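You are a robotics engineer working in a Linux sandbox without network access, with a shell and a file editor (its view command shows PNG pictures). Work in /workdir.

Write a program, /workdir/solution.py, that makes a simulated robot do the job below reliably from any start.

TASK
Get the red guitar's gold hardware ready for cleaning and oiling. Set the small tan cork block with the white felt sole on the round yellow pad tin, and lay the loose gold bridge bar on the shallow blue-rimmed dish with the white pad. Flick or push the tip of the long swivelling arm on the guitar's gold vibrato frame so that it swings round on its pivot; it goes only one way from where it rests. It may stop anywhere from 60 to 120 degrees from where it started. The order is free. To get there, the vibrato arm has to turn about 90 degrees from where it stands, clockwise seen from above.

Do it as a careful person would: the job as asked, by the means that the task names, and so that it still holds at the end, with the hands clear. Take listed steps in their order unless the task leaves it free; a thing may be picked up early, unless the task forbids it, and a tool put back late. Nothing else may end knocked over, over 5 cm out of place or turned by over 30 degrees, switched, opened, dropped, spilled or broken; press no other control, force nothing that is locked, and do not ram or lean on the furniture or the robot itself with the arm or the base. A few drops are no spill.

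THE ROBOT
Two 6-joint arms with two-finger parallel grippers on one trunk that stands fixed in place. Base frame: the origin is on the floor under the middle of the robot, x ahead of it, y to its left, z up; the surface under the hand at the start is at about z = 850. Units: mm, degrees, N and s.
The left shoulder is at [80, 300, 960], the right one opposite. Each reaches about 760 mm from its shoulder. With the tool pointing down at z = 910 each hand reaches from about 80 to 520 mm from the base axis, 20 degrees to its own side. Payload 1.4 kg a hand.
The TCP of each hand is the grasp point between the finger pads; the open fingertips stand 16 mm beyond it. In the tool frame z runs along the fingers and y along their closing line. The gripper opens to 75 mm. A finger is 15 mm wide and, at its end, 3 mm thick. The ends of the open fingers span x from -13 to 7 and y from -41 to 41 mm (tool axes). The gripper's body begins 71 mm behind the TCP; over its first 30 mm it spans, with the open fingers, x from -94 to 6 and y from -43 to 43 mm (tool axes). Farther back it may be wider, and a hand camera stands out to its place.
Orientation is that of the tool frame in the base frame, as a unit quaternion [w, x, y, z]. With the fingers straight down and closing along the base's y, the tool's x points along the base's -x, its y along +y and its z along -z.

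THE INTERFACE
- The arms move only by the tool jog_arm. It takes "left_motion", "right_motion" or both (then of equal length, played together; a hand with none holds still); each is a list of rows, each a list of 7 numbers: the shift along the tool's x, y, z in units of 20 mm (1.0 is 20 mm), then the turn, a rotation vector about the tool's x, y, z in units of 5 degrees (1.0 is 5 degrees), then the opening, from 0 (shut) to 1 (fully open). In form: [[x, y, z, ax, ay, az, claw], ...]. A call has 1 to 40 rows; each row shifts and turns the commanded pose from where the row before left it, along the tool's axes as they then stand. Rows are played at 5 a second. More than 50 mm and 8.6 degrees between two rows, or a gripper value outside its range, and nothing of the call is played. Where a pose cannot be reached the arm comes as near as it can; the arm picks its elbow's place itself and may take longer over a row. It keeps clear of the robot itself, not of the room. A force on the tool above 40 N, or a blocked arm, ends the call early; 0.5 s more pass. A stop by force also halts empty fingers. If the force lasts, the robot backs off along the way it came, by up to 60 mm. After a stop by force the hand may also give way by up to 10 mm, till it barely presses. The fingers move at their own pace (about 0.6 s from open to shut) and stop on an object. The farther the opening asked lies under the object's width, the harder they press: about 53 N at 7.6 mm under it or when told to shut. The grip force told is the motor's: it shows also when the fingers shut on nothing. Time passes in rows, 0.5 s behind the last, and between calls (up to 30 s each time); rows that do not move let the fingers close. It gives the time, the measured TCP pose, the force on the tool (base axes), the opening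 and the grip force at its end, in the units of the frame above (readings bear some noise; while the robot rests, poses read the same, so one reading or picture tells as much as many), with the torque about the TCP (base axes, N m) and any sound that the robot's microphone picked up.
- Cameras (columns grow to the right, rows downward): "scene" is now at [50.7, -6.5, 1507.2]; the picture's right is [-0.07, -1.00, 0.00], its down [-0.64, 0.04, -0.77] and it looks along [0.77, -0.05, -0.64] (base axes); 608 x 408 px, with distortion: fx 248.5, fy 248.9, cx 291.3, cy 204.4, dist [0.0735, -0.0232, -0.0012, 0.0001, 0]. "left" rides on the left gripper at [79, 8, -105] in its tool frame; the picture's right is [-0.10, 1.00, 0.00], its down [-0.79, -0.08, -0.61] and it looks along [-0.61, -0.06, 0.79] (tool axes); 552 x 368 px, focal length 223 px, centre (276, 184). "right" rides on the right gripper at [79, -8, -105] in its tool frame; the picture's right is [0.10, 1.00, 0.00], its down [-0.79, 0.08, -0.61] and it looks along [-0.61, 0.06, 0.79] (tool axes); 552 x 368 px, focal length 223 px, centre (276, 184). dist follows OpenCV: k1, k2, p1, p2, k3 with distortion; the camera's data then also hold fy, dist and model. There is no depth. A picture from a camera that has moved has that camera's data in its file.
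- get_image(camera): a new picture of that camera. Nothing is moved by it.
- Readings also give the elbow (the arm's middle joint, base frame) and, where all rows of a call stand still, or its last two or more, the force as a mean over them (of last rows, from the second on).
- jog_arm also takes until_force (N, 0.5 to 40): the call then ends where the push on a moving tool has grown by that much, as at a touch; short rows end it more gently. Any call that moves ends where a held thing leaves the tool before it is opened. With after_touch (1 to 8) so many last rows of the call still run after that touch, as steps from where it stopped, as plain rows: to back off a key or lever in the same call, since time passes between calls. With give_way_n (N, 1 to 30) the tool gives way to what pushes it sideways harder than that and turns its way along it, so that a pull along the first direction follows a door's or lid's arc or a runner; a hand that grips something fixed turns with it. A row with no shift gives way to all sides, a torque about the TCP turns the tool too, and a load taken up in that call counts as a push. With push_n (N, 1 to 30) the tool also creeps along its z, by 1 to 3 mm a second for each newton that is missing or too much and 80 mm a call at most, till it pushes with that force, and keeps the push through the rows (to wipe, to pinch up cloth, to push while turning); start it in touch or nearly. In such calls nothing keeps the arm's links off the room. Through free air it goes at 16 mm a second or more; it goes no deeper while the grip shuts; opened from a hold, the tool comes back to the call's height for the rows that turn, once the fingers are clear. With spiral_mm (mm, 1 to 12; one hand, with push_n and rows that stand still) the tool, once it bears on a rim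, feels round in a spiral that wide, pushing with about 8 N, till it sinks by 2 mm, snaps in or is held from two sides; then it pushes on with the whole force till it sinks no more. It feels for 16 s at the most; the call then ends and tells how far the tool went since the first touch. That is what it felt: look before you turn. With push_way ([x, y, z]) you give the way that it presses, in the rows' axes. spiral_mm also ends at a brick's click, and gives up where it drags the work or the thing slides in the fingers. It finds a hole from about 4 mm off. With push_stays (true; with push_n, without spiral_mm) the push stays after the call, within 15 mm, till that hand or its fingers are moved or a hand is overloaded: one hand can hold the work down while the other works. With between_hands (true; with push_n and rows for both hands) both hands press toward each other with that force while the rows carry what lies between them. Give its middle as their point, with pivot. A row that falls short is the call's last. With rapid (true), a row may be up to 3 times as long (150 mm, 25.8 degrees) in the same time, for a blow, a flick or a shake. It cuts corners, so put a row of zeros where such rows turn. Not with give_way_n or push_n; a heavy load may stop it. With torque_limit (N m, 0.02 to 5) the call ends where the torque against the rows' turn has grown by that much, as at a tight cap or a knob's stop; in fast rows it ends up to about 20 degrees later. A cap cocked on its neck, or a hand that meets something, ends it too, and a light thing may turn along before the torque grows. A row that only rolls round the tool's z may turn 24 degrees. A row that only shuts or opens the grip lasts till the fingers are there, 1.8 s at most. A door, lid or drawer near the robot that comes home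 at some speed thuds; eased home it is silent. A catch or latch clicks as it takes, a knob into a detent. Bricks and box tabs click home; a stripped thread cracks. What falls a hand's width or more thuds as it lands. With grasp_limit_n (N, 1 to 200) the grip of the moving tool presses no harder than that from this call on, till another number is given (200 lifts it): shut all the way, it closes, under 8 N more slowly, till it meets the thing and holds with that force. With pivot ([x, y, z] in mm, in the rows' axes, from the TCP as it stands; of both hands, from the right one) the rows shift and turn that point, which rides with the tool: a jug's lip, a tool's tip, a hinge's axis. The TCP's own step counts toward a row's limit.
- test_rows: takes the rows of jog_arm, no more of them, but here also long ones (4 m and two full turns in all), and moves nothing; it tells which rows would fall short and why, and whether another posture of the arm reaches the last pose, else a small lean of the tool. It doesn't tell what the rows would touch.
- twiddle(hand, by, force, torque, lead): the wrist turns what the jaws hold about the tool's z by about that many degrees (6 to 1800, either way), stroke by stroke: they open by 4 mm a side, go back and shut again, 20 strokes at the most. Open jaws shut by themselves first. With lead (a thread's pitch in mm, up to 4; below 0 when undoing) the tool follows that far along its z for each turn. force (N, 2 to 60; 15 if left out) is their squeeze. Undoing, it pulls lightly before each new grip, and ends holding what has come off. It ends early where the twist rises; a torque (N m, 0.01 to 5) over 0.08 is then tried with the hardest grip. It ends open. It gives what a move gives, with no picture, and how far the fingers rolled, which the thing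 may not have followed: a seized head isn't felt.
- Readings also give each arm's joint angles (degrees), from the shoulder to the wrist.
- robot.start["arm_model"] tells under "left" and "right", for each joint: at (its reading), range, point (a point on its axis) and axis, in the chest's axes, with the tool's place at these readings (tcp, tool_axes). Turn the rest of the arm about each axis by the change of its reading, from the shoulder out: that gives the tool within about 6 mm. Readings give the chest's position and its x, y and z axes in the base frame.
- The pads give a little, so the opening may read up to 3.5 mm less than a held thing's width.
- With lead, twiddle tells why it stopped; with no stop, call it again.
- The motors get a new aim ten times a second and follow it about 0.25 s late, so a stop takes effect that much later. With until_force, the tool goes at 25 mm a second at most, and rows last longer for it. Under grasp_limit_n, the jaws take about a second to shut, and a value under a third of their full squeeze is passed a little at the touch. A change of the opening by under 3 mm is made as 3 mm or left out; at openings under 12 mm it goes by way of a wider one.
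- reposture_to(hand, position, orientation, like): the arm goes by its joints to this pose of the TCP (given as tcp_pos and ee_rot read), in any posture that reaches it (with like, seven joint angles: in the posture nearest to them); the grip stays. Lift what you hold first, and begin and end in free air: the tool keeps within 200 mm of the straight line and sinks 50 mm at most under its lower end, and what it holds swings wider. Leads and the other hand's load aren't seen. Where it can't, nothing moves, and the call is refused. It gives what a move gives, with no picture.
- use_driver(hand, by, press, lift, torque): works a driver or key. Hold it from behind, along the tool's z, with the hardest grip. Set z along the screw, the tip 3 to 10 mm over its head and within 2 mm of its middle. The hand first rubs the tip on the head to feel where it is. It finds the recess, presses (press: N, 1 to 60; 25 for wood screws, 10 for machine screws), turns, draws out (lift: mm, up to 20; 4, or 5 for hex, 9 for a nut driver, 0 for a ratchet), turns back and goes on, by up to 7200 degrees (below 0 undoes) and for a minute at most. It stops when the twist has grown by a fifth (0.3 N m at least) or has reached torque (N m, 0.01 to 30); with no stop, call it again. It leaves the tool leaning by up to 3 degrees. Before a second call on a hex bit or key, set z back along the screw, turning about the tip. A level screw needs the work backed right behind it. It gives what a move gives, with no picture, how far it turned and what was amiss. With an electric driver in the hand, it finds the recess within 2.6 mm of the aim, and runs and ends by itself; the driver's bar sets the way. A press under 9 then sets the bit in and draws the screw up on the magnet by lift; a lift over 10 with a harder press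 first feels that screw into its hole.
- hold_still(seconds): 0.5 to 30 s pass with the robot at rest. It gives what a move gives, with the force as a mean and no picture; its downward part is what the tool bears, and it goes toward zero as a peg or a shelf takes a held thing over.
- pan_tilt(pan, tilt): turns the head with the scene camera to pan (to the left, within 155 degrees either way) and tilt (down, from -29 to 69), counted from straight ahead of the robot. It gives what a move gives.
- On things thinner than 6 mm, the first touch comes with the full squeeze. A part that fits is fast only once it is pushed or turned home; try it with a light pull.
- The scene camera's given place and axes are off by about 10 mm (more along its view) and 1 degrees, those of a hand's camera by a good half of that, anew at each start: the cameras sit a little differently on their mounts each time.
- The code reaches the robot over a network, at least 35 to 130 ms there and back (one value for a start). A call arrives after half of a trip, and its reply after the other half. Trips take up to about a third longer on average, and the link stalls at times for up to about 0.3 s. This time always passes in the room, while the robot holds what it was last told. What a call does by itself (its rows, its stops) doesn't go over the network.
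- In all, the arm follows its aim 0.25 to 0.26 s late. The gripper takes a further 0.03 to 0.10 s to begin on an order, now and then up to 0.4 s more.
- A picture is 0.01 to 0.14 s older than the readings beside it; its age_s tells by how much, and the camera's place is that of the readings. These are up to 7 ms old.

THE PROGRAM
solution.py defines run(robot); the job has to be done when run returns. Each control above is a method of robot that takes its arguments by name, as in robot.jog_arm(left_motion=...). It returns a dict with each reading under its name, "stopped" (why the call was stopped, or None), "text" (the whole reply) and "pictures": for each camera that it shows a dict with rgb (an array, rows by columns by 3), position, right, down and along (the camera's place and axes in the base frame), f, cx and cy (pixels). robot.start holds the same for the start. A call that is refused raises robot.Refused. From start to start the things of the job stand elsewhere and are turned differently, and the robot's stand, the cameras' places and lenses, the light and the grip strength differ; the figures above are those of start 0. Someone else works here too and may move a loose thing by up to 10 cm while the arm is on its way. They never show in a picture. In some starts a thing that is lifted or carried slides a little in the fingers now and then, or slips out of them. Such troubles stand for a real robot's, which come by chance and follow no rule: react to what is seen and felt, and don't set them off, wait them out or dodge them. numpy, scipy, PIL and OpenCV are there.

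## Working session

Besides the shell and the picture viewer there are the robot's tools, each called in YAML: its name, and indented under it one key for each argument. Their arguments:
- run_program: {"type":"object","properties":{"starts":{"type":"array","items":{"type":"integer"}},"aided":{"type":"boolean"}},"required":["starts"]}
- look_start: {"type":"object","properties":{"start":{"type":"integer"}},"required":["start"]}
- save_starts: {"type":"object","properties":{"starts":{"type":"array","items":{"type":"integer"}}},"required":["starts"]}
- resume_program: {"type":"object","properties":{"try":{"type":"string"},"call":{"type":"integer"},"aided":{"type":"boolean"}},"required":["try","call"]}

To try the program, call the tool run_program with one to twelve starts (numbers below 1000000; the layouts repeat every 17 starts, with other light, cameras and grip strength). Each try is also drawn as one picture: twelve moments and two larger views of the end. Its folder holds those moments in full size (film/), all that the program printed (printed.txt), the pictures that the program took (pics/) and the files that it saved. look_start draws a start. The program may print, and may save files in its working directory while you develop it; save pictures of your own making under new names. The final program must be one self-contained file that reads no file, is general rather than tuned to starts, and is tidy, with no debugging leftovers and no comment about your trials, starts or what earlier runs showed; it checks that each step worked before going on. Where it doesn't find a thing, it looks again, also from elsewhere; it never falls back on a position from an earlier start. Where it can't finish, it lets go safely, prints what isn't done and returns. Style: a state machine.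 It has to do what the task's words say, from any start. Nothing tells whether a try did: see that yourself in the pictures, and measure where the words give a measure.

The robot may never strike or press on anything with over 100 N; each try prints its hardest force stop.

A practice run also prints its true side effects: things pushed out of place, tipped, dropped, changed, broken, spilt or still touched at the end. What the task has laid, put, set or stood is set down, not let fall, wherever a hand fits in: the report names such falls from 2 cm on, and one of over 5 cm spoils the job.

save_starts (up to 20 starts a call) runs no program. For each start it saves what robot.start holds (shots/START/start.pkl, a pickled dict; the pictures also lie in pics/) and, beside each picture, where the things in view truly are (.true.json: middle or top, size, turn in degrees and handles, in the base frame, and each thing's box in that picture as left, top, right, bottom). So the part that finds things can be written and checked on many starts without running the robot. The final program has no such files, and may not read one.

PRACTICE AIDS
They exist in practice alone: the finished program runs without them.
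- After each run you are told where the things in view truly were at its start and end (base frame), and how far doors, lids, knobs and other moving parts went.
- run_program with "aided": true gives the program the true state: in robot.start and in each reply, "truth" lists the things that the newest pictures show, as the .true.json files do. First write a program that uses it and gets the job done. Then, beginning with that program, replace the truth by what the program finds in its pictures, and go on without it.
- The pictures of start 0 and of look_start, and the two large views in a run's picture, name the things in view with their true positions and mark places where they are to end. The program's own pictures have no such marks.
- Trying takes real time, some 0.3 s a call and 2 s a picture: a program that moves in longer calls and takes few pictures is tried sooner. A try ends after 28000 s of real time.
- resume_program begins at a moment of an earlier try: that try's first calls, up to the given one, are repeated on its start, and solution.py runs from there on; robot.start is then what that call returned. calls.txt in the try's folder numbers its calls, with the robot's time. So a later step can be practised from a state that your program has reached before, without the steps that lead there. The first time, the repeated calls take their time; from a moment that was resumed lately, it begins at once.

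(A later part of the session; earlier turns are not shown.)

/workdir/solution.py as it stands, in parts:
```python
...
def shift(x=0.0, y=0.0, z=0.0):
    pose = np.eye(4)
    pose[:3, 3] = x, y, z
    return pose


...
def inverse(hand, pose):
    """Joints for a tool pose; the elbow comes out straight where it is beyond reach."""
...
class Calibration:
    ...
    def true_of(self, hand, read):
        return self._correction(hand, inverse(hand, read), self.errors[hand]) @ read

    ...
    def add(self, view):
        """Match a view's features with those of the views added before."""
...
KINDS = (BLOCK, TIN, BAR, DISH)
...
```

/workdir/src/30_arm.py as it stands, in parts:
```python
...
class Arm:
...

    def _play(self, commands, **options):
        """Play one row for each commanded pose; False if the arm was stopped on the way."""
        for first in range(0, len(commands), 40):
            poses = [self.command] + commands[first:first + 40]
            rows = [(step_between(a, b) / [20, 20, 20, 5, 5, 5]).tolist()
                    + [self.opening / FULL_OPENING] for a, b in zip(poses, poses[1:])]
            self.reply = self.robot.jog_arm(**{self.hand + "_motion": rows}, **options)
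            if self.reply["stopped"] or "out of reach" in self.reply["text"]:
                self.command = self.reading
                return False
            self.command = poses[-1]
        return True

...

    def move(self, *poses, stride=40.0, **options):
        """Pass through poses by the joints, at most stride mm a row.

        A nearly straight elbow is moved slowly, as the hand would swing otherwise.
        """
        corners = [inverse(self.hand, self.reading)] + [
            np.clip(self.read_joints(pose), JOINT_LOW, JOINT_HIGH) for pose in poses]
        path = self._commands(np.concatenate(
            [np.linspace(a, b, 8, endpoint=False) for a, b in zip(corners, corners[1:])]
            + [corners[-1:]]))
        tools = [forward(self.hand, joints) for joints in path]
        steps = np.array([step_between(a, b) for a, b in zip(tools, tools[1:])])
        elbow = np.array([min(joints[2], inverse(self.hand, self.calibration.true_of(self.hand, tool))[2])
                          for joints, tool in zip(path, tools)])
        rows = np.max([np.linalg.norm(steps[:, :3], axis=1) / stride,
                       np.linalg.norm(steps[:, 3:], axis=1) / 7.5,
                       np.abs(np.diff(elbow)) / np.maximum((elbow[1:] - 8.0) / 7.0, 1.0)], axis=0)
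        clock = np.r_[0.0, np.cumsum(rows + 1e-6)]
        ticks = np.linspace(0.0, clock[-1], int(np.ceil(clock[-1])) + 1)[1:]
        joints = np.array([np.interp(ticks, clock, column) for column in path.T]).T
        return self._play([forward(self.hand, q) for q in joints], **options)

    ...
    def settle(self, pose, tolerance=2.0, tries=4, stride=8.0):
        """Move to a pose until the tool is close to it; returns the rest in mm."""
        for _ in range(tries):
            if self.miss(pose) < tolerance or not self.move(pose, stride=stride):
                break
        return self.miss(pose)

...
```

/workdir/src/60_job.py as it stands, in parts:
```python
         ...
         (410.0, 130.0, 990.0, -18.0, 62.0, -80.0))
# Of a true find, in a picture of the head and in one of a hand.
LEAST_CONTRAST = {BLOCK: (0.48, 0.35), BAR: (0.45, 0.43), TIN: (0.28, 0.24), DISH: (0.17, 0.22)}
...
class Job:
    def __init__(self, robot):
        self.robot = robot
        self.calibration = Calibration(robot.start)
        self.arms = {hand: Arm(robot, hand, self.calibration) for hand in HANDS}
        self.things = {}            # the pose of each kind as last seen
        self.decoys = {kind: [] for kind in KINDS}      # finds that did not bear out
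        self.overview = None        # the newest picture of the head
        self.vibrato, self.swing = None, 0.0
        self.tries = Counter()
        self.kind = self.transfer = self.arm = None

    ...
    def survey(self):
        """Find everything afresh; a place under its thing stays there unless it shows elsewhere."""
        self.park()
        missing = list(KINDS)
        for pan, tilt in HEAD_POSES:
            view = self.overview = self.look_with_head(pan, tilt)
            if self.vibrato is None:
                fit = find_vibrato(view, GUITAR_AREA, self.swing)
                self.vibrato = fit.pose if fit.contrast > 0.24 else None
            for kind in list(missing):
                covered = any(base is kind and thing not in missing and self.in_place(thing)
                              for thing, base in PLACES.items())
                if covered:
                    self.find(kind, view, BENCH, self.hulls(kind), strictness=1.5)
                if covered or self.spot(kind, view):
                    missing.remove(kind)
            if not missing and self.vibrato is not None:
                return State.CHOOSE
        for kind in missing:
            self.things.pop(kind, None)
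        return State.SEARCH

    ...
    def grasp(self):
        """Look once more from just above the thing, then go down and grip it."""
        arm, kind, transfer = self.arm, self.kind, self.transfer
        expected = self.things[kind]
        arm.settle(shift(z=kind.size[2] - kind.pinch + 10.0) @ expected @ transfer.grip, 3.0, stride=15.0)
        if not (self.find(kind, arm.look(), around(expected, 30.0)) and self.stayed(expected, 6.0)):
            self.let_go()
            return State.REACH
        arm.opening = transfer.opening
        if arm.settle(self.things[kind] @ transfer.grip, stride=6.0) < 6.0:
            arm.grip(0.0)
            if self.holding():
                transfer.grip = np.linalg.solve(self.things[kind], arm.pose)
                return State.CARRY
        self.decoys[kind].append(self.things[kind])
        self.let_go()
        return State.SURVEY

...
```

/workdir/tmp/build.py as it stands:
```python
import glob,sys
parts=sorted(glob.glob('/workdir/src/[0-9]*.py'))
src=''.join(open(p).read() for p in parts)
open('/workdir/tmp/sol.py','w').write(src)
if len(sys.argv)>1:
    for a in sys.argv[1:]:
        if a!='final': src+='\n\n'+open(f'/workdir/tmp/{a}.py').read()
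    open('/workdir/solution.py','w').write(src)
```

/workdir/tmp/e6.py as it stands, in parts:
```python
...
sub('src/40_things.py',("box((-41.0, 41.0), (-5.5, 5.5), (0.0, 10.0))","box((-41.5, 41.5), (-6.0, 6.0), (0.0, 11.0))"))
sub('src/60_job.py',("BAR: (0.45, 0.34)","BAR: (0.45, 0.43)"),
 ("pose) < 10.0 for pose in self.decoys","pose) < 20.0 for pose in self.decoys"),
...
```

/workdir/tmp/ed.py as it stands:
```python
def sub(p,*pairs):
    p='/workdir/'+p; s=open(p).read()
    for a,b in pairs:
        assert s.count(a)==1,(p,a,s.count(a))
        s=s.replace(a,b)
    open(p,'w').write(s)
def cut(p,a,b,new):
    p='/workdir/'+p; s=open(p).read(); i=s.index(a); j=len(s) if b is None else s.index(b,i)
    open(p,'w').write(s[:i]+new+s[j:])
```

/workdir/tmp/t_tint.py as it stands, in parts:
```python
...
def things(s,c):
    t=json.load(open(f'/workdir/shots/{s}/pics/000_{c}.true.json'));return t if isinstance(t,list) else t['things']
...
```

```bash
cd /workdir/tmp; cat > e7.py <<'E'
from ed import *
sub('src/30_arm.py',
 ("def _play(self, commands, **options):","def _play(self, commands):"),
 ('"_motion": rows}, **options)','"_motion": rows})'),
 ("stride=40.0, **options):","stride=40.0):"),
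 ("for q in joints], **options)","for q in joints])"),
 ("""        elbow = np.array([min(joints[2], inverse(self.hand, self.calibration.true_of(self.hand, tool))[2])
                          for joints, tool in zip(path, tools)])
""","""        true_tools = [self.calibration.true_of(self.hand, tool) for tool in tools]
        elbow = np.minimum(path[:, 2], [inverse(self.hand, tool)[2] for tool in true_tools])
"""))
sub('src/60_job.py',
 ("""        expected = self.things[kind]
        arm.settle(shift(z=kind.size[2] - kind.pinch + 10.0) @ expected @ transfer.grip, 3.0, stride=15.0)
""","""        expected, height = self.things[kind], kind.size[2] - kind.pinch + 10.0
        arm.settle(shift(z=height) @ expected @ transfer.grip, 3.0, stride=15.0)
"""),
 ("fit.contrast > 0.24 else None","fit.contrast > 0.22 else None"),
 ("# Of a true find, in a picture of the head and in one of a hand.","# The least contrast of a true find, in a picture of the head and in one of a hand."),
 ("""        self.things = {}            # the pose of each kind as last seen
        self.decoys = {kind: [] for kind in KINDS}      # finds that did not bear out
        self.overview = None        # the newest picture of the head
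""","""        self.things = {}                            # the pose of each kind as last seen
        self.decoys = {kind: [] for kind in KINDS}  # finds that did not bear out
        self.overview = None                        # the newest picture of the head
"""))
E
python3 e7.py; python3 build.py final; cd ..; python3 - <<'E'
import ast,collections,re
src=open('solution.py').read(); t=ast.parse(src)
defs=set()
for n in ast.walk(t):
    if isinstance(n,(ast.FunctionDef,ast.ClassDef)): defs.add(n.name)
    if isinstance(n,ast.Name) and isinstance(n.ctx,ast.Store): defs.add(n.id)
    if isinstance(n,ast.Attribute) and isinstance(n.ctx,ast.Store): defs.add(n.attr)
    if isinstance(n,ast.arg): defs.add(n.arg)
    if isinstance(n,ast.alias): defs.add(n.asname or n.name)
used={n.id for n in ast.walk(t) if isinstance(n,ast.Name) and isinstance(n.ctx,ast.Load)}|{n.attr for n in ast.walk(t) if isinstance(n,ast.Attribute) and isinstance(n.ctx,ast.Load)}
print('unused',sorted(defs-used)); print(len(src.split('\n')),'lines'); print(re.findall(r'.*(?:open\(|pickle|truth|debug|trial).*',src))
E
sed -n '/^    def free_spot/,$p' solution.py
```

```text
unused ['_', '__init__', 'aim', 'calibrate', 'carry', 'choose', 'finish', 'gauge', 'push', 'search', 'survey']
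1347 lines
[]
    def free_spot(self):
        """A bare place on the bench that both hands reach."""
        xs, ys = np.meshgrid(np.arange(280.0, 560.0, 4.0), np.arange(-220.0, 220.0, 4.0))
        pixels = self.overview.project(np.dstack([xs, ys, np.full(xs.shape, TABLE_Z + 6.0)]))
        tints = self.overview.tints
        bare = sample(np.hypot(tints.red, tints.yellow), pixels) < 0.16
        room = 4.0 * cv2.distanceTransform(np.pad(bare, 1).astype(np.uint8), cv2.DIST_L2, 5)
        merit = 10.0 * np.minimum(room[1:-1, 1:-1], 60.0) - np.hypot(xs - 400.0, ys)
        return xs.flat[merit.argmax()], ys.flat[merit.argmax()], TABLE_Z

    # ------------------------------------------------------------------ moving

    def park(self, but=None):
        for hand, arm in self.arms.items():
            if arm is not but and gap(arm.pose, station(hand, *PARK)) > 25.0:
                arm.opening = FULL_OPENING
                arm.travel(station(hand, *PARK))

    def plan(self, kind):
        """Straight to the thing's place if one hand can do that, else to where both reach."""
        base, arms, pose = PLACES[kind], self.arms.values(), self.things[kind]
        others = [(other.size, at) for other, at in self.things.items() if other is not kind]
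        return (plan_transfer(arms, kind, pose, self.things[base][:3, 3] + base.size[2] * UP, others)
                or plan_transfer(arms, kind, pose, self.free_spot(), others))

    def holding(self):
        return self.arm.opening == 0.0 and abs(self.arm.width - self.transfer.span + 1.0) < 6.0

    def let_go(self):
        """Set down what is held where it is, open the fingers and rise."""
        arm, transfer = self.arm, self.transfer
        if self.holding():
            foot = (arm.pose @ np.linalg.inv(transfer.grip))[2, 3]
            ground = transfer.goal[2, 3] if gap(arm.pose, transfer.goal) < 40.0 else TABLE_Z
            arm.settle(shift(z=ground - 1.5 - foot) @ arm.pose, 2.5, tries=2, stride=5.0)
        if arm.opening == 0.0:
            arm.grip(transfer.opening)
        foot = (arm.pose @ np.linalg.inv(transfer.grip))[2, 3]
        low = shift(z=TABLE_Z + 5.0 - foot) @ arm.pose
        arm.move(shift(z=CARRY + 10.0) @ low, hover_over(arm, low, HOVER + 10.0), stride=20.0)
        arm.grip(FULL_OPENING)

    # ------------------------------------------------------------------ states: overview

    def calibrate(self):
        """Take pictures from varied postures of both arms and adjust everything to them."""
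        calibration = self.calibration
        self.tries["calibration"] += 1
        for arm in self.arms.values():
            arm.move(shift(z=max(0.0, TRAVEL_Z - arm.pose[2, 3])) @ arm.pose)
        self.park()
        for hand, arm in self.arms.items():
            sighted = calibration.sight_fingers(
                calibration.correct(View(hand, self.robot.start["pictures"][hand], arm.width)))
            for pose in SWEEP:
                arm.travel(shift(x=30.0 * (self.tries["calibration"] - 1)) @ station(hand, *pose))
                view = arm.look()
                sighted = sighted or calibration.sight_fingers(view)
                calibration.add(calibration.correct(view))
            self.park()
        calibration.add(self.look_with_head(*HEAD_POSES[0]))
        if np.median(calibration.solve()) < 20 and self.tries["calibration"] < 2:
            return State.CALIBRATE
        return State.SURVEY

    def survey(self):
        """Find everything afresh; a place under its thing stays there unless it shows elsewhere."""
        self.park()
        missing = list(KINDS)
        for pan, tilt in HEAD_POSES:
            view = self.overview = self.look_with_head(pan, tilt)
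            if self.vibrato is None:
                fit = find_vibrato(view, GUITAR_AREA, self.swing)
                self.vibrato = fit.pose if fit.contrast > 0.22 else None
            for kind in list(missing):
                covered = any(base is kind and thing not in missing and self.in_place(thing)
                              for thing, base in PLACES.items())
                if covered:
                    self.find(kind, view, BENCH, self.hulls(kind), strictness=1.5)
                if covered or self.spot(kind, view):
                    missing.remove(kind)
            if not missing and self.vibrato is not None:
                return State.CHOOSE
        for kind in missing:
            self.things.pop(kind, None)
        return State.SEARCH

    def search(self):
        """Look for what the head did not find with the hands' cameras."""
        self.tries["search"] += 1
        if self.tries["search"] > 3:
            return State.CHOOSE
        for (hand, arm), pose in itertools.product(self.arms.items(), SWEEP):
            self.park(but=arm)
            arm.travel(station(hand, *pose))
            view = arm.look()
            if self.vibrato is None:
                fit = find_vibrato(view, GUITAR_AREA, self.swing)
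                self.vibrato = fit.pose if fit.merit > 0.35 else None
            if all([kind in self.things or self.find(kind, view, BENCH, least_visible=0.8)
                    for kind in KINDS]) and self.vibrato is not None:
                break
        return State.CHOOSE

    def choose(self):
        if self.vibrato is not None and self.swing < SWING_GOOD[0] and self.tries["swing"] < MOST_TRIES:
            return State.AIM
        for kind in sorted(PLACES, key=lambda kind: self.tries[kind] // 3):
            if (kind in self.things and PLACES[kind] in self.things and not self.in_place(kind)
                    and self.tries[kind] < MOST_TRIES):
                self.kind = kind
                return State.REACH
        return State.FINISH

    def finish(self):
        if self.transfer is not None and self.arm.opening == 0.0:
            self.let_go()
        self.park()
        for kind, base in PLACES.items():
            if not self.in_place(kind):
                print(f"Not done: the {kind.name} is not on the {base.name}.")
        if not SWING_GOOD[0] <= self.swing <= SWING_GOOD[1]:
            print("Not done: the vibrato arm is not seen to stand about 90 degrees round.")
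        return State.DONE

    # ------------------------------------------------------------------ states: vibrato arm

    def aim(self):
        """Look at the vibrato from close by, with the hand that reaches its tip best."""
        self.tries["swing"] += 1
        arm = self.arm = min(self.arms.values(),
                             key=lambda one: push_pose(one, self.vibrato, self.swing)[1])
        self.park(but=arm)
        views, arm.opening = [], PUSH_OPENING
        for pose in vibrato_lookouts(arm.hand, self.vibrato, self.swing):
            arm.travel(pose)
            views.append(arm.look())
            self.calibration.add(views[-1])
        self.calibration.solve()
        fit = refit_vibrato(views, self.vibrato, self.swing)
        self.vibrato = fit.pose if fit.contrast > 0.25 else None
        if self.vibrato is None or np.isinf(push_pose(arm, self.vibrato, self.swing)[1]):
            return State.SURVEY
        return State.PUSH

    def push(self):
        """Lower the fingers beside the tip and lead it along its arc, as far as they reach.

        They press a little into the tip at first, where its lever is short and the arm yields.
        """
        arm = self.arm
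        vibrato = shift(z=PUSH_HEIGHTS[self.tries["miss"] % len(PUSH_HEIGHTS)]) @ self.vibrato
        beside, first_stretch = push_pose(arm, vibrato, self.swing, aside=14.0)
        arm.move(shift(z=30.0) @ beside, shift(z=-3.0) @ beside, stride=10.0)
        if arm.settle(beside @ shift(9.0), 2.0) < 6.0:
            for swing in np.linspace(self.swing, SWING_AIM, int((SWING_AIM - self.swing) / 4.0) + 2):
                pose, stretch = push_pose(arm, vibrato, swing, aside=-4.0 * ramp(swing, 60.0, 10.0))
                if stretch > max(0.9, first_stretch + 0.1) or arm.settle(pose, 3.0, 3, 4.0) > 12.0:
                    break
        away = arm.pose @ shift(-10.0, 0.0, -6.0)
        arm.move(away, away @ shift(z=-28.0), shift(z=30.0) @ away @ shift(z=-28.0), stride=10.0)
        return State.GAUGE

    def gauge(self):
        """Measure how far the arm has swung, from more places while that is unclear."""
        arm, views, before = self.arm, [], self.swing
        for guess in (60.0, 90.0, 20.0):
            for pose in vibrato_lookouts(arm.hand, self.vibrato, guess)[::-1]:
                arm.move(pose)
                views.append(arm.look())
            self.swing, contrast = measure_swing(views, self.vibrato)
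            if contrast > 0.12:
                break
        self.tries["miss"] += self.swing < before + 8.0
        return State.SURVEY

    # ------------------------------------------------------------------ states: pick and place

    def reach(self):
        """Hover over the thing and look at it; plan anew if it is not where it was."""
        kind = self.kind
        self.tries[kind] += 1
        self.transfer, expected = self.plan(kind), self.things[kind]
        if self.transfer is not None and self.tries[kind] <= MOST_TRIES:
            arm = self.arm = self.arms[self.transfer.hand]
            self.park(but=arm)
            arm.travel(hover_over(arm, expected @ self.transfer.grip, HOVER))
            if self.find(kind, arm.look(), around(expected, 30.0)):
                return State.GRASP if self.stayed(expected, 10.0) else State.REACH
        self.decoys[kind].append(expected)
        return State.SURVEY

    def grasp(self):
        """Look once more from just above the thing, then go down and grip it."""
        arm, kind, transfer = self.arm, self.kind, self.transfer
        expected, height = self.things[kind], kind.size[2] - kind.pinch + 10.0
        arm.settle(shift(z=height) @ expected @ transfer.grip, 3.0, stride=15.0)
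        if not (self.find(kind, arm.look(), around(expected, 30.0)) and self.stayed(expected, 6.0)):
            self.let_go()
            return State.REACH
        arm.opening = transfer.opening
        if arm.settle(self.things[kind] @ transfer.grip, stride=6.0) < 6.0:
            arm.grip(0.0)
            if self.holding():
                transfer.grip = np.linalg.solve(self.things[kind], arm.pose)
                return State.CARRY
        self.decoys[kind].append(self.things[kind])
        self.let_go()
        return State.SURVEY

    def carry(self):
        """Lift the thing clear of whatever lies on the way, and carry it while it is felt."""
        arm, transfer = self.arm, self.transfer
        ends = arm.pose, transfer.goal @ transfer.grip
        path, lift = carry_path(arm.hand, *ends, 0.0), CARRY
        for other, pose in self.things.items():
            if other is not self.kind and min(gap(pose, step) for step in path) < 100.0:
                lift = max(lift, pose[2, 3] - TABLE_Z + other.size[2] + 13.0)
        path = carry_path(arm.hand, *ends, TABLE_Z + lift + transfer.grip[2, 3])
        if arm.settle(path[0], 4.0, 2, stride=12.0) < 12.0 and self.holding():
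            if arm.move(*path[1:], stride=20.0) and self.holding():
                return State.PLACE
        self.let_go()
        return State.SURVEY

    def place(self):
        """Check that the place is still there, centre the thing over it and set it down."""
        arm, kind, transfer, base = self.arm, self.kind, self.transfer, PLACES[self.kind]
        if transfer.goal[2, 3] > TABLE_Z:
            view = arm.look()
            self.things[kind] = view.tool @ np.linalg.inv(transfer.grip)
            near, wide = around(transfer.goal, 20.0), around(transfer.goal, 120.0)
            if not (self.find(base, view, near, self.hulls(kind))
                    or self.find(base, view, wide, self.hulls(kind), strictness=1.5)):
                self.find(base, self.look_with_head(*HEAD_POSES[0]), wide)
            moved = shift(*(self.things[base] - transfer.goal)[:2, 3]) @ transfer.goal
            if gap(moved, transfer.goal) < 15.0:
                transfer.goal = moved
            elif np.isfinite(strain(arm, moved @ transfer.grip)) and self.tries[kind] < MOST_TRIES:
                self.tries[kind] += 1
                transfer.goal = moved
                return State.CARRY
            else:
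                transfer.goal[2, 3] = TABLE_Z
        arm.settle(shift(z=8.0) @ transfer.goal @ transfer.grip, 3.0, 3)
        self.let_go()
        self.things[kind] = transfer.goal
        return State.SURVEY


def run(robot):
    Job(robot).run()
```

```bash
cd /workdir; ls; wc -l solution.py
```

```text
pics
runs
shots
solution.py
src
start0
tmp
1346 solution.py
```

```bash
cd /workdir; sed -n 1,480p solution.py
```

```text
"""Set the cork block on the pad tin, lay the bridge bar on the dish, swing the vibrato arm.

The arms' readings are some degrees off, so the program first calibrates both arms and all
cameras against each other from a few pictures. It then finds each thing by fitting its
shape to the pictures, and a state machine picks, places, pushes and checks.

Units are mm and degrees. A pose is a 4x4 matrix in the base frame.
"""
import itertools
from collections import Counter
from dataclasses import dataclass
from enum import Enum
from functools import cached_property

import cv2
import numpy as np
from scipy.spatial.transform import Rotation

HANDS = ("left", "right")
SIDE = {"left": 1.0, "right": -1.0}
TABLE_Z = 850.0
TRAVEL_Z = TABLE_Z + 100.0
UP = np.array([0.0, 0.0, 1.0])


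# ---------------------------------------------------------------------------- poses

def shift(x=0.0, y=0.0, z=0.0):
    pose = np.eye(4)
    pose[:3, 3] = x, y, z
    return pose


def turn(axis, angle):
    """Rotation about the x (0), y (1) or z (2) axis."""
    i, j = (axis + 1) % 3, (axis + 2) % 3
    c, s = np.cos(np.radians(angle)), np.sin(np.radians(angle))
    pose = np.eye(4)
    pose[i, i], pose[i, j], pose[j, i], pose[j, j] = c, -s, s, c
    return pose


def pose_from(step):
    """The pose of a shift and a rotation vector, six numbers."""
    pose = shift(*step[:3])
    pose[:3, :3] = Rotation.from_rotvec(np.radians(step[3:])).as_matrix()
    return pose


def step_between(a, b):
    """Shift and rotation vector that lead from pose a to pose b, in the axes of a."""
    step = np.linalg.solve(a, b)
    return np.r_[step[:3, 3], np.degrees(Rotation.from_matrix(step[:3, :3]).as_rotvec())]


def apply(pose, points):
    return np.asarray(points, float) @ pose[:3, :3].T + pose[:3, 3]


def gap(a, b):
    """The level distance between two poses."""
    return np.linalg.norm((a - b)[:2, 3])


def heading(vector):
    return np.degrees(np.arctan2(vector[1], vector[0]))


def wrap(angle):
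    return (angle + 180.0) % 360.0 - 180.0


def ramp(value, low, high):
    return np.clip((value - low) / (high - low), 0.0, 1.0)


def box(xs, ys, zs):
    return np.array(list(itertools.product(xs, ys, zs)), float)


# ---------------------------------------------------------------------------- arm geometry
# Joints: swivel, shoulder, elbow (0 is straight), wrist pitch, wrist yaw, roll.

UPPER_ARM, FOREARM, WRIST_LINK, SHOULDER_LINK = 264.0, 252.3, 74.0, 20.0
TOOL_OFFSET = shift(43.7, 0.0, 166.6)
JOINT_AXES = (2, 1, 1, 1, 2, 0)
JOINT_LINKS = (SHOULDER_LINK, UPPER_ARM, FOREARM, WRIST_LINK, 0.0, 0.0)
JOINT_LOW = np.array([-100.0, -170.0, 7.0, -70.0, -80.0, -114.0])
JOINT_HIGH = np.array([100.0, 20.0, 150.0, 98.0, 80.0, 114.0])
FINGERTIP = 16.0
FULL_OPENING = 75.0


def arm_base(hand):
    return np.array([60.0, 300.0 * SIDE[hand], 960.0])


def joint_frames(hand, joints):
    """The frame of each joint, then the tool's pose."""
    frames, frame = [], shift(*arm_base(hand))
    for axis, link, angle in zip(JOINT_AXES, JOINT_LINKS, joints):
        frame = frame @ turn(axis, angle)
        frames.append(frame)
        frame = frame @ shift(link)
    return frames + [frame @ turn(1, 90.0) @ TOOL_OFFSET]


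def forward(hand, joints):
    return joint_frames(hand, joints)[-1]


def inverse(hand, pose):
    """Joints for a tool pose; the elbow comes out straight where it is beyond reach."""
    wrist = apply(pose, -TOOL_OFFSET[:3, 3]) - arm_base(hand)
    swivel = heading(wrist)
    x_axis, _, z_axis = (turn(2, -swivel) @ pose)[:3, :3].T
    pitch = np.arctan2(-z_axis[2], z_axis[0])
    unrolled = np.array([-np.sin(pitch), 0.0, -np.cos(pitch)])
    roll = np.arctan2(x_axis @ np.cross(z_axis, unrolled), x_axis @ unrolled)
    out = np.hypot(wrist[0], wrist[1]) - SHOULDER_LINK - WRIST_LINK * np.cos(pitch)
    up = wrist[2] + WRIST_LINK * np.sin(pitch)
    cosine = (out ** 2 + up ** 2 - UPPER_ARM ** 2 - FOREARM ** 2) / (2 * UPPER_ARM * FOREARM)
    elbow = np.arccos(np.clip(cosine, -1.0, 1.0))
    shoulder = -np.arctan2(up, out) - np.arctan2(FOREARM * np.sin(elbow),
                                                 UPPER_ARM + FOREARM * np.cos(elbow))
    yaw = np.arcsin(np.clip(z_axis[1], -1.0, 1.0))
    return np.r_[swivel, np.degrees([shoulder, elbow, pitch - shoulder - elbow, yaw, roll])]


def joint_margin(joints):
    """Degrees left to the nearest joint limit."""
    return min((joints - JOINT_LOW).min(), (JOINT_HIGH - joints).min())


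def aimed(position, direction, pitch, roll=0.0):
    """A tool pose that points along a compass direction, pitched down from the level."""
    return shift(*position) @ turn(2, direction) @ turn(1, pitch + 90.0) @ turn(2, roll)


def gripper_hulls(opening):
    """Convex parts that enclose the gripper, in the tool frame."""
    hulls = [box((-94, 8), (-50, 50), (-115, -68))]
    for side in (-1.0, 1.0):
        inner = opening / 2
        hulls.append(np.r_[box((-5, 7), (inner, inner + 3), (FINGERTIP,)),
                           box((-80, 7), (inner, inner + 24), (-72, -52))] * (1, side, 1))
    return hulls


# ---------------------------------------------------------------------------- pictures

@dataclass
class Tints:
    """A picture's colours against its plain grey, with some allowance for overexposure."""
    red: np.ndarray     # log of red over green
    yellow: np.ndarray  # log of green over blue
    bright: np.ndarray  # log of green
    warmth: np.ndarray  # saturation toward orange
    hue: np.ndarray     # of warm colours: 0 is red brown, 0.25 tan and 0.7 yellow
    patch: np.ndarray   # a square of pixels that spans about 20 mm at the working distance


class View:
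    """One picture. Its pose is the corrected one, set by the calibration."""

    def __init__(self, camera, picture, opening=None):
        self.camera, self.opening = camera, opening
        self.rgb = np.ascontiguousarray(picture["rgb"][..., :3], np.uint8)
        self.shape = self.rgb.shape[:2]
        self.focal = np.array([picture["f"], picture.get("fy") or picture["f"]], float)
        self.centre = np.array([picture["cx"], picture["cy"]], float) - 0.5
        dist = picture.get("dist")
        self.dist = np.zeros(5) if dist is None else np.array(dist, float)
        axes = np.array([picture["right"], picture["down"], picture["along"]], float).T
        self.told = shift(*picture["position"])
        self.told[:3, :3] = Rotation.from_matrix(axes).as_matrix()
        self.pose = self.told
        self.joints = self.tool = None
        self.play = np.zeros(6)
        self.clear = np.ones(self.shape, bool)

    @cached_property
    def tints(self):
        levels = np.log(cv2.GaussianBlur(self.rgb.astype(np.float32), (0, 0), 0.6) + 10.0)
        tints = np.dstack([-np.diff(levels, axis=2), levels[..., 1]])
        plain = (self.clear & (np.abs(tints[..., :2]).max(2) < 0.3)
                 & (self.rgb.min(2) > 60) & (self.rgb.max(2) < 250))
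        grey = np.median(tints[plain], axis=0) if plain.any() else np.float32([0.0, 0.0, 5.0])
        red, yellow, bright = np.moveaxis(tints - grey, 2, 0)
        red_glare, glare, _ = np.moveaxis(ramp(levels, np.log(225.0), np.log(255.0)), 2, 0)
        warmth = yellow + 0.5 * red
        hue = (yellow - red) / np.maximum(warmth, 0.2)
        return Tints(red, yellow, bright + 0.5 * glare, warmth,
                     hue - 0.5 * red_glare * np.clip(hue - 0.25, 0.0, 0.8),
                     np.ones((31, 31) if self.camera in HANDS else (7, 7), np.uint8))

    def score(self, look):
        """How much each pixel has a look, from 0 to 1; NaN where it is hidden."""
        return np.where(self.clear, look(self.tints), np.nan).astype(np.float32)

    def project(self, points):
        """Pixels of points in the base frame; those behind the camera land far outside."""
        local = (np.asarray(points, float) - self.pose[:3, 3]) @ self.pose[:3, :3]
        flat = np.clip(local[..., :2] / np.maximum(local[..., 2:], 1e-3), -8.0, 8.0)
        if self.dist.any():
            x, y = flat[..., 0], flat[..., 1]
            k1, k2, p1, p2, k3 = self.dist
            r2 = np.minimum(x * x + y * y, 2.5)
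            gain = 1 + r2 * (k1 + r2 * (k2 + r2 * k3))
            flat = np.stack([x * gain + 2 * p1 * x * y + p2 * (r2 + 2 * x * x),
                             y * gain + 2 * p2 * x * y + p1 * (r2 + 2 * y * y)], -1)
        return flat * self.focal + self.centre

    def rays(self, pixels):
        """Undistorted image-plane coordinates of pixels."""
        matrix = np.eye(3)
        matrix[[0, 1], [0, 1]], matrix[:2, 2] = self.focal, self.centre
        return cv2.undistortPoints(pixels.reshape(-1, 1, 2), matrix, self.dist).reshape(-1, 2)

    def covered_by(self, hulls, margin):
        """The pixels that convex bodies cover, with a margin."""
        covered = np.zeros(self.shape, np.uint8)
        for hull in hulls:
            corners = cv2.convexHull(self.project(hull).round().astype(np.int32))
            cv2.fillConvexPoly(covered, corners, 1)
            cv2.polylines(covered, [corners], True, 1, 2 * margin)
        return covered > 0

    def outline(self, hull, count):
        """Evenly spread pixels on the outline of a convex body, and the outward normals."""
        corners = cv2.convexHull(self.project(hull).astype(np.float32))[:, 0]
        sides = np.concatenate([corners[1:], corners[:1]]) - corners
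        lengths = np.hypot(sides[:, 0], sides[:, 1]) + 1e-6
        ends = np.cumsum(lengths)
        along = (np.arange(count) + 0.5) / count * ends[-1]
        side = np.searchsorted(ends, along)
        way = sides[side] / lengths[side, None]
        return (corners[side] + way * (along - ends[side] + lengths[side])[:, None],
                way[:, ::-1] * (1.0, -1.0))


def sample(image, pixels):
    """An image's values at pixels (rows by columns by 2); NaN outside of it."""
    return cv2.remap(image, pixels.astype(np.float32), None, cv2.INTER_LINEAR,
                     borderMode=cv2.BORDER_CONSTANT, borderValue=np.nan)


def edge_contrast(view, score, parts, pose, width=1.0):
    """How much higher a score is just inside a shape's outlines than just outside of them.

    A part is a convex hull and a number of probes, negative for a hole. There is one value
    for each probe, NaN where it is hidden.
    """
    probes = [view.outline(apply(pose, hull), abs(count)) for hull, count in parts]
    pixels = np.concatenate([at for at, _ in probes])
    normals = np.concatenate([out * np.sign(count) for (_, out), (_, count) in zip(probes, parts)])
    offsets = width * np.array([-2.0, -0.8, 0.8, 2.0])[:, None, None]
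    values = sample(score, pixels + offsets * normals)
    return (values[0] + values[1] - values[2] - values[3]) / 2


def climb(merit, start, steps, widths=(3.0, 1.6, 1.0, 1.0, 1.0)):
    """Maximise merit(values, probe width) by a pattern search with halving steps."""
    best, moves = np.array(start, float), np.diag(np.array(steps, float))
    moves = moves[np.flatnonzero(steps)]
    moves = np.concatenate([moves, [a + sign * b for a, b in itertools.combinations(moves, 2)
                                    for sign in (1, -1)] or moves[:0]])
    for width in widths:
        value = merit(best, width)
        for _ in range(12):
            before = value
            for move in np.concatenate([moves, -moves]):
                tried = merit(best + move, width)
                if tried > value:
                    best, value = best + move, tried
            if value == before:
                break
        moves = moves / 2
    return best


FINGER_ENDS = [(np.r_[box((-4.0, 6.5), (37.5, 40.0), (15.0,)),
                      box((-21.0, 5.7), (37.5, 44.8), (-6.0,))] * (1, side, 1), 60)
               for side in (-1.0, 1.0)]


def find_fingers(view, tool):
    """The shift, in the tool's axes, at which the open fingers show in a hand picture."""
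    darkness = -np.log(cv2.cvtColor(view.rgb, cv2.COLOR_RGB2GRAY).astype(np.float32) + 10.0)

    def merit(offset, width):
        contrast = edge_contrast(view, darkness, FINGER_ENDS, tool @ shift(*offset), width)
        return np.nanmean(np.tanh(contrast))

    grid = [(x, y, 0.0) for x in range(-20, 21, 4) for y in range(-16, 17, 4)]
    offset = climb(merit, max(grid, key=lambda guess: merit(guess, 3.0)), (2.0, 2.0, 2.0))
    return offset, merit(offset, 1.0)


# ---------------------------------------------------------------------------- calibration

class Calibration:
    """How arms and cameras differ from their readings, found by bundle adjustment.

    The errors of each camera are six joint offsets, four joint compliances under gravity,
    the tool's shift in the home pose, and the mount's shift and turn. Each picture adds a
    little play in the joints.
    """

    OFFSETS, SAG, HOME, MOUNT = slice(0, 6), slice(6, 10), slice(10, 13), slice(13, 19)
    MEAN = np.r_[np.zeros(6), 0.15, 0.4, 1.1, 0.2, np.zeros(9)]
    HAND_SPREAD = np.r_[[0.6] * 3, [2.5] * 3, 0.06, 0.15, 0.3, 0.1, [2.5] * 3, [0.8] * 3, [0.5] * 3]
    HEAD_SPREAD = np.r_[[1.0] * 13, 7.0, 7.0, 12.0, [0.8] * 3]
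    PLAY_SPREAD = np.array([0.15, 0.06, 0.06, 0.08, 0.08, 0.08])
    CAMERAS = HANDS + ("scene",)

    def __init__(self, start):
        self.mount, self.home = {"scene": np.eye(4)}, {}
        for hand in HANDS:
            tool = read_pose(start, hand)
            self.mount[hand] = np.linalg.solve(tool, View(hand, start["pictures"][hand]).told)
            self.home[hand] = inverse(hand, tool)
        self.expected = {camera: self.MEAN.copy() for camera in self.CAMERAS}
        self.errors = {camera: self.MEAN.copy() for camera in self.CAMERAS}
        self.views, self.features, self.links = [], [], []

    def sight_fingers(self, view):
        """Set a hand camera's place from where it sees the open fingers; False if unclear."""
        offset, contrast = find_fingers(view, view.pose @ np.linalg.inv(self.mount[view.camera]))
        for errors in (self.expected, self.errors):
            errors[view.camera][self.MOUNT][:3] = -offset
        return contrast > 0.38

    def _deflected(self, hand, joints, errors, play=0.0):
        """The tool's pose by the read joints, and with their offsets, sag and play."""
        frames = joint_frames(hand, joints)
        places = [frame[:3, 3] for frame in frames]
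        masses = [(1.0, (places[1] + places[2]) / 2), (1.0, (places[2] + places[3]) / 2),
                  (1.2, apply(frames[-1], (-44.0, 0.0, -150.0)))]
        bent = joints + errors[self.OFFSETS] + play
        for j, compliance in enumerate(errors[self.SAG], 1):
            lever = sum(mass * (place - places[j]) for mass, place in masses[min(j - 1, 2):])
            axis = frames[j][:3, JOINT_AXES[j]]
            bent[j] += compliance * (lever[0] * axis[1] - lever[1] * axis[0]) / 300.0
        return frames[-1], forward(hand, bent)

    def _correction(self, hand, joints, errors, play=0.0):
        """What turns a read pose into the true one."""
        read_home, bent_home = self._deflected(hand, self.home[hand], errors)
        read, bent = self._deflected(hand, joints, errors, play)
        anchor = shift(*(read_home - bent_home)[:3, 3] + errors[self.HOME])
        return anchor @ bent @ np.linalg.inv(read)

    def true_of(self, hand, read):
        return self._correction(hand, inverse(hand, read), self.errors[hand]) @ read

    def reading_of(self, hand, pose):
        read = pose
        for _ in range(3):
            correction = self._correction(hand, inverse(hand, read), self.errors[hand])
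            read = np.linalg.solve(correction, pose)
        return read

    def _camera_pose(self, view, errors):
        mount = self.mount[view.camera]
        pose = view.told @ np.linalg.solve(mount, pose_from(errors[self.MOUNT]) @ mount)
        if view.camera in HANDS:
            pose = self._correction(view.camera, view.joints, errors, view.play) @ pose
        return pose

    def correct(self, view):
        """Give a view its true pose, and mask the gripper in it."""
        errors, mount = self.errors[view.camera], self.mount[view.camera]
        if view.camera in HANDS:
            view.joints = inverse(view.camera, view.told @ np.linalg.inv(mount))
        view.pose = self._camera_pose(view, errors)
        if view.camera in HANDS:
            view.tool = view.pose @ np.linalg.inv(pose_from(errors[self.MOUNT]) @ mount)
            hulls = [apply(view.tool, hull) for hull in gripper_hulls(view.opening)]
            view.clear = ~view.covered_by(hulls, 2)
        return view

    def add(self, view):
        """Match a view's features with those of the views added before."""
        grey = cv2.resize(cv2.cvtColor(view.rgb, cv2.COLOR_RGB2GRAY), None, fx=2, fy=2,
                          interpolation=cv2.INTER_CUBIC)
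        mask = cv2.erode(view.clear.astype(np.uint8), np.ones((11, 11), np.uint8))
        sift = cv2.SIFT_create(2500, contrastThreshold=0.02)
        keys, marks = sift.detectAndCompute(grey, cv2.resize(mask, grey.shape[::-1]))
        if len(keys) < 20:
            return
        rays = view.rays((np.array([key.pt for key in keys]) - 0.75) / 2)
        marks = np.sqrt(marks / marks.sum(1, keepdims=True))
        for index, (other_rays, other_marks) in enumerate(self.features):
            likeness = marks @ other_marks.T
            partner = likeness.argmax(1)
            second, best = np.partition(likeness, -2, 1)[:, -2:].T
            mutual = likeness.argmax(0)[partner] == np.arange(len(partner))
            own = np.flatnonzero(mutual & (1 - best < 0.6 * (1 - second)))
            if len(own) < 10:
                continue
            _, agree = cv2.findEssentialMat(rays[own], other_rays[partner[own]], np.eye(3),
                                            cv2.RANSAC, 0.999, 1.0 / view.focal[0])
            if agree is not None and agree.sum() >= 10:
                self.links += [((len(self.views), k), (index, partner[k]))
                               for k in own[agree.ravel() > 0]]
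        self.views.append(view)
        self.features.append((rays, marks))

    def _sightings(self):
        """Point number, view number and ray of each sighting of a matched feature."""
        parent = {}

        def root(node):
            while parent.setdefault(node, node) != node:
                node = parent[node]
            return node

        for a, b in self.links:
            parent[root(a)] = root(b)
        groups = {}
        for node in parent:
            groups.setdefault(root(node), []).append(node)
        tracks = [g for g in groups.values() if len({v for v, _ in g}) == len(g)]
        table = np.array([(p, v, *self.features[v][0][k])
                          for p, track in enumerate(tracks) for v, k in track]).reshape(-1, 4)
        return table[:, 0].astype(int), table[:, 1].astype(int), table[:, 2:]

    def _triangulate(self, point, seen_in, ray):
        poses = np.array([view.pose for view in self.views])[seen_in]
        way = np.einsum("nij,nj->ni", poses[:, :3, :3], np.c_[ray, np.ones(len(ray))])
        way /= np.linalg.norm(way, axis=1, keepdims=True)
        across = np.eye(3) - way[:, :, None] * way[:, None, :]
        normal = np.tile(1e-9 * np.eye(3), (point.max() + 1, 1, 1))
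        target = np.zeros((len(normal), 3, 1))
        np.add.at(normal, point, across)
        np.add.at(target, point, across @ poses[:, :3, 3:])
        return np.linalg.solve(normal, target)[..., 0]

    def _pose_slopes(self):
        """How each view's pose changes with the cameras' errors and with its play."""
        count, size = len(self.views), len(self.MEAN)
        by_errors = np.zeros((count, 6, len(self.CAMERAS), size))
        by_play = np.zeros((count, 6, count, 6))
        for i, view in enumerate(self.views):
            errors = self.errors[view.camera]
            by_errors[i, :, self.CAMERAS.index(view.camera)] = np.array(
                [step_between(view.pose, self._camera_pose(view, errors + nudge))
                 for nudge in 1e-3 * np.eye(size)]).T / 1e-3
            if view.camera in HANDS:
                for j, frame in enumerate(joint_frames(view.camera, view.joints)[:6]):
                    axis = frame[:3, JOINT_AXES[j]]
                    swing = np.radians(np.cross(axis, (view.pose - frame)[:3, 3]))
                    by_play[i, :, i, j] = (np.array([swing, axis]) @ view.pose[:3, :3]).ravel()
        return np.c_[by_errors.reshape(6 * count, -1), by_play.reshape(6 * count, -1)]

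    def _improve(self, sightings, points, slopes, tolerance):
        """One Gauss-Newton step; returns the moved points and each sighting's miss in pixels."""
        point, seen_in, ray = sightings
        count = len(self.views)
        poses = np.array([view.pose for view in self.views])[seen_in]
        focal = np.array([view.focal[0] for view in self.views])[seen_in, None]
        local = np.einsum("ni,nij->nj", points[point] - poses[:, :3, 3], poses[:, :3, :3])
        depth = np.maximum(local[:, 2:], 30.0)
        miss = (local[:, :2] / depth - ray) * focal
        size = np.where(local[:, 2] > 30.0, np.linalg.norm(miss, axis=1), np.inf)
        weight = (1 / (1 + (size / tolerance) ** 2) / max(tolerance, 0.7) ** 2)[:, None, None]
        by_local = np.concatenate([np.tile(np.eye(2), (len(ray), 1, 1)),
                                   -(local[:, :2] / depth)[..., None]], 2) * (focal / depth)[..., None]
        by_point = by_local @ poses[:, :3, :3].transpose(0, 2, 1)
        by_pose = np.concatenate([-by_local, np.radians(np.cross(by_local, local[:, None]))], 2)
        pose_t, point_t = weight * by_pose.transpose(0, 2, 1), weight * by_point.transpose(0, 2, 1)

        pose_block, pose_pull = np.zeros((count, count, 6, 6)), np.zeros((count, 6, 1))
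        point_block = np.tile(1e-5 * np.eye(3), (len(points), 1, 1))
        point_pull, coupling = np.zeros((len(points), 3, 1)), np.zeros((len(points), count, 6, 3))
        np.add.at(pose_block, (seen_in, seen_in), pose_t @ by_pose)
        np.add.at(pose_pull, seen_in, pose_t @ miss[..., None])
        np.add.at(point_block, point, point_t @ by_point)
        np.add.at(point_pull, point, point_t @ miss[..., None])
```

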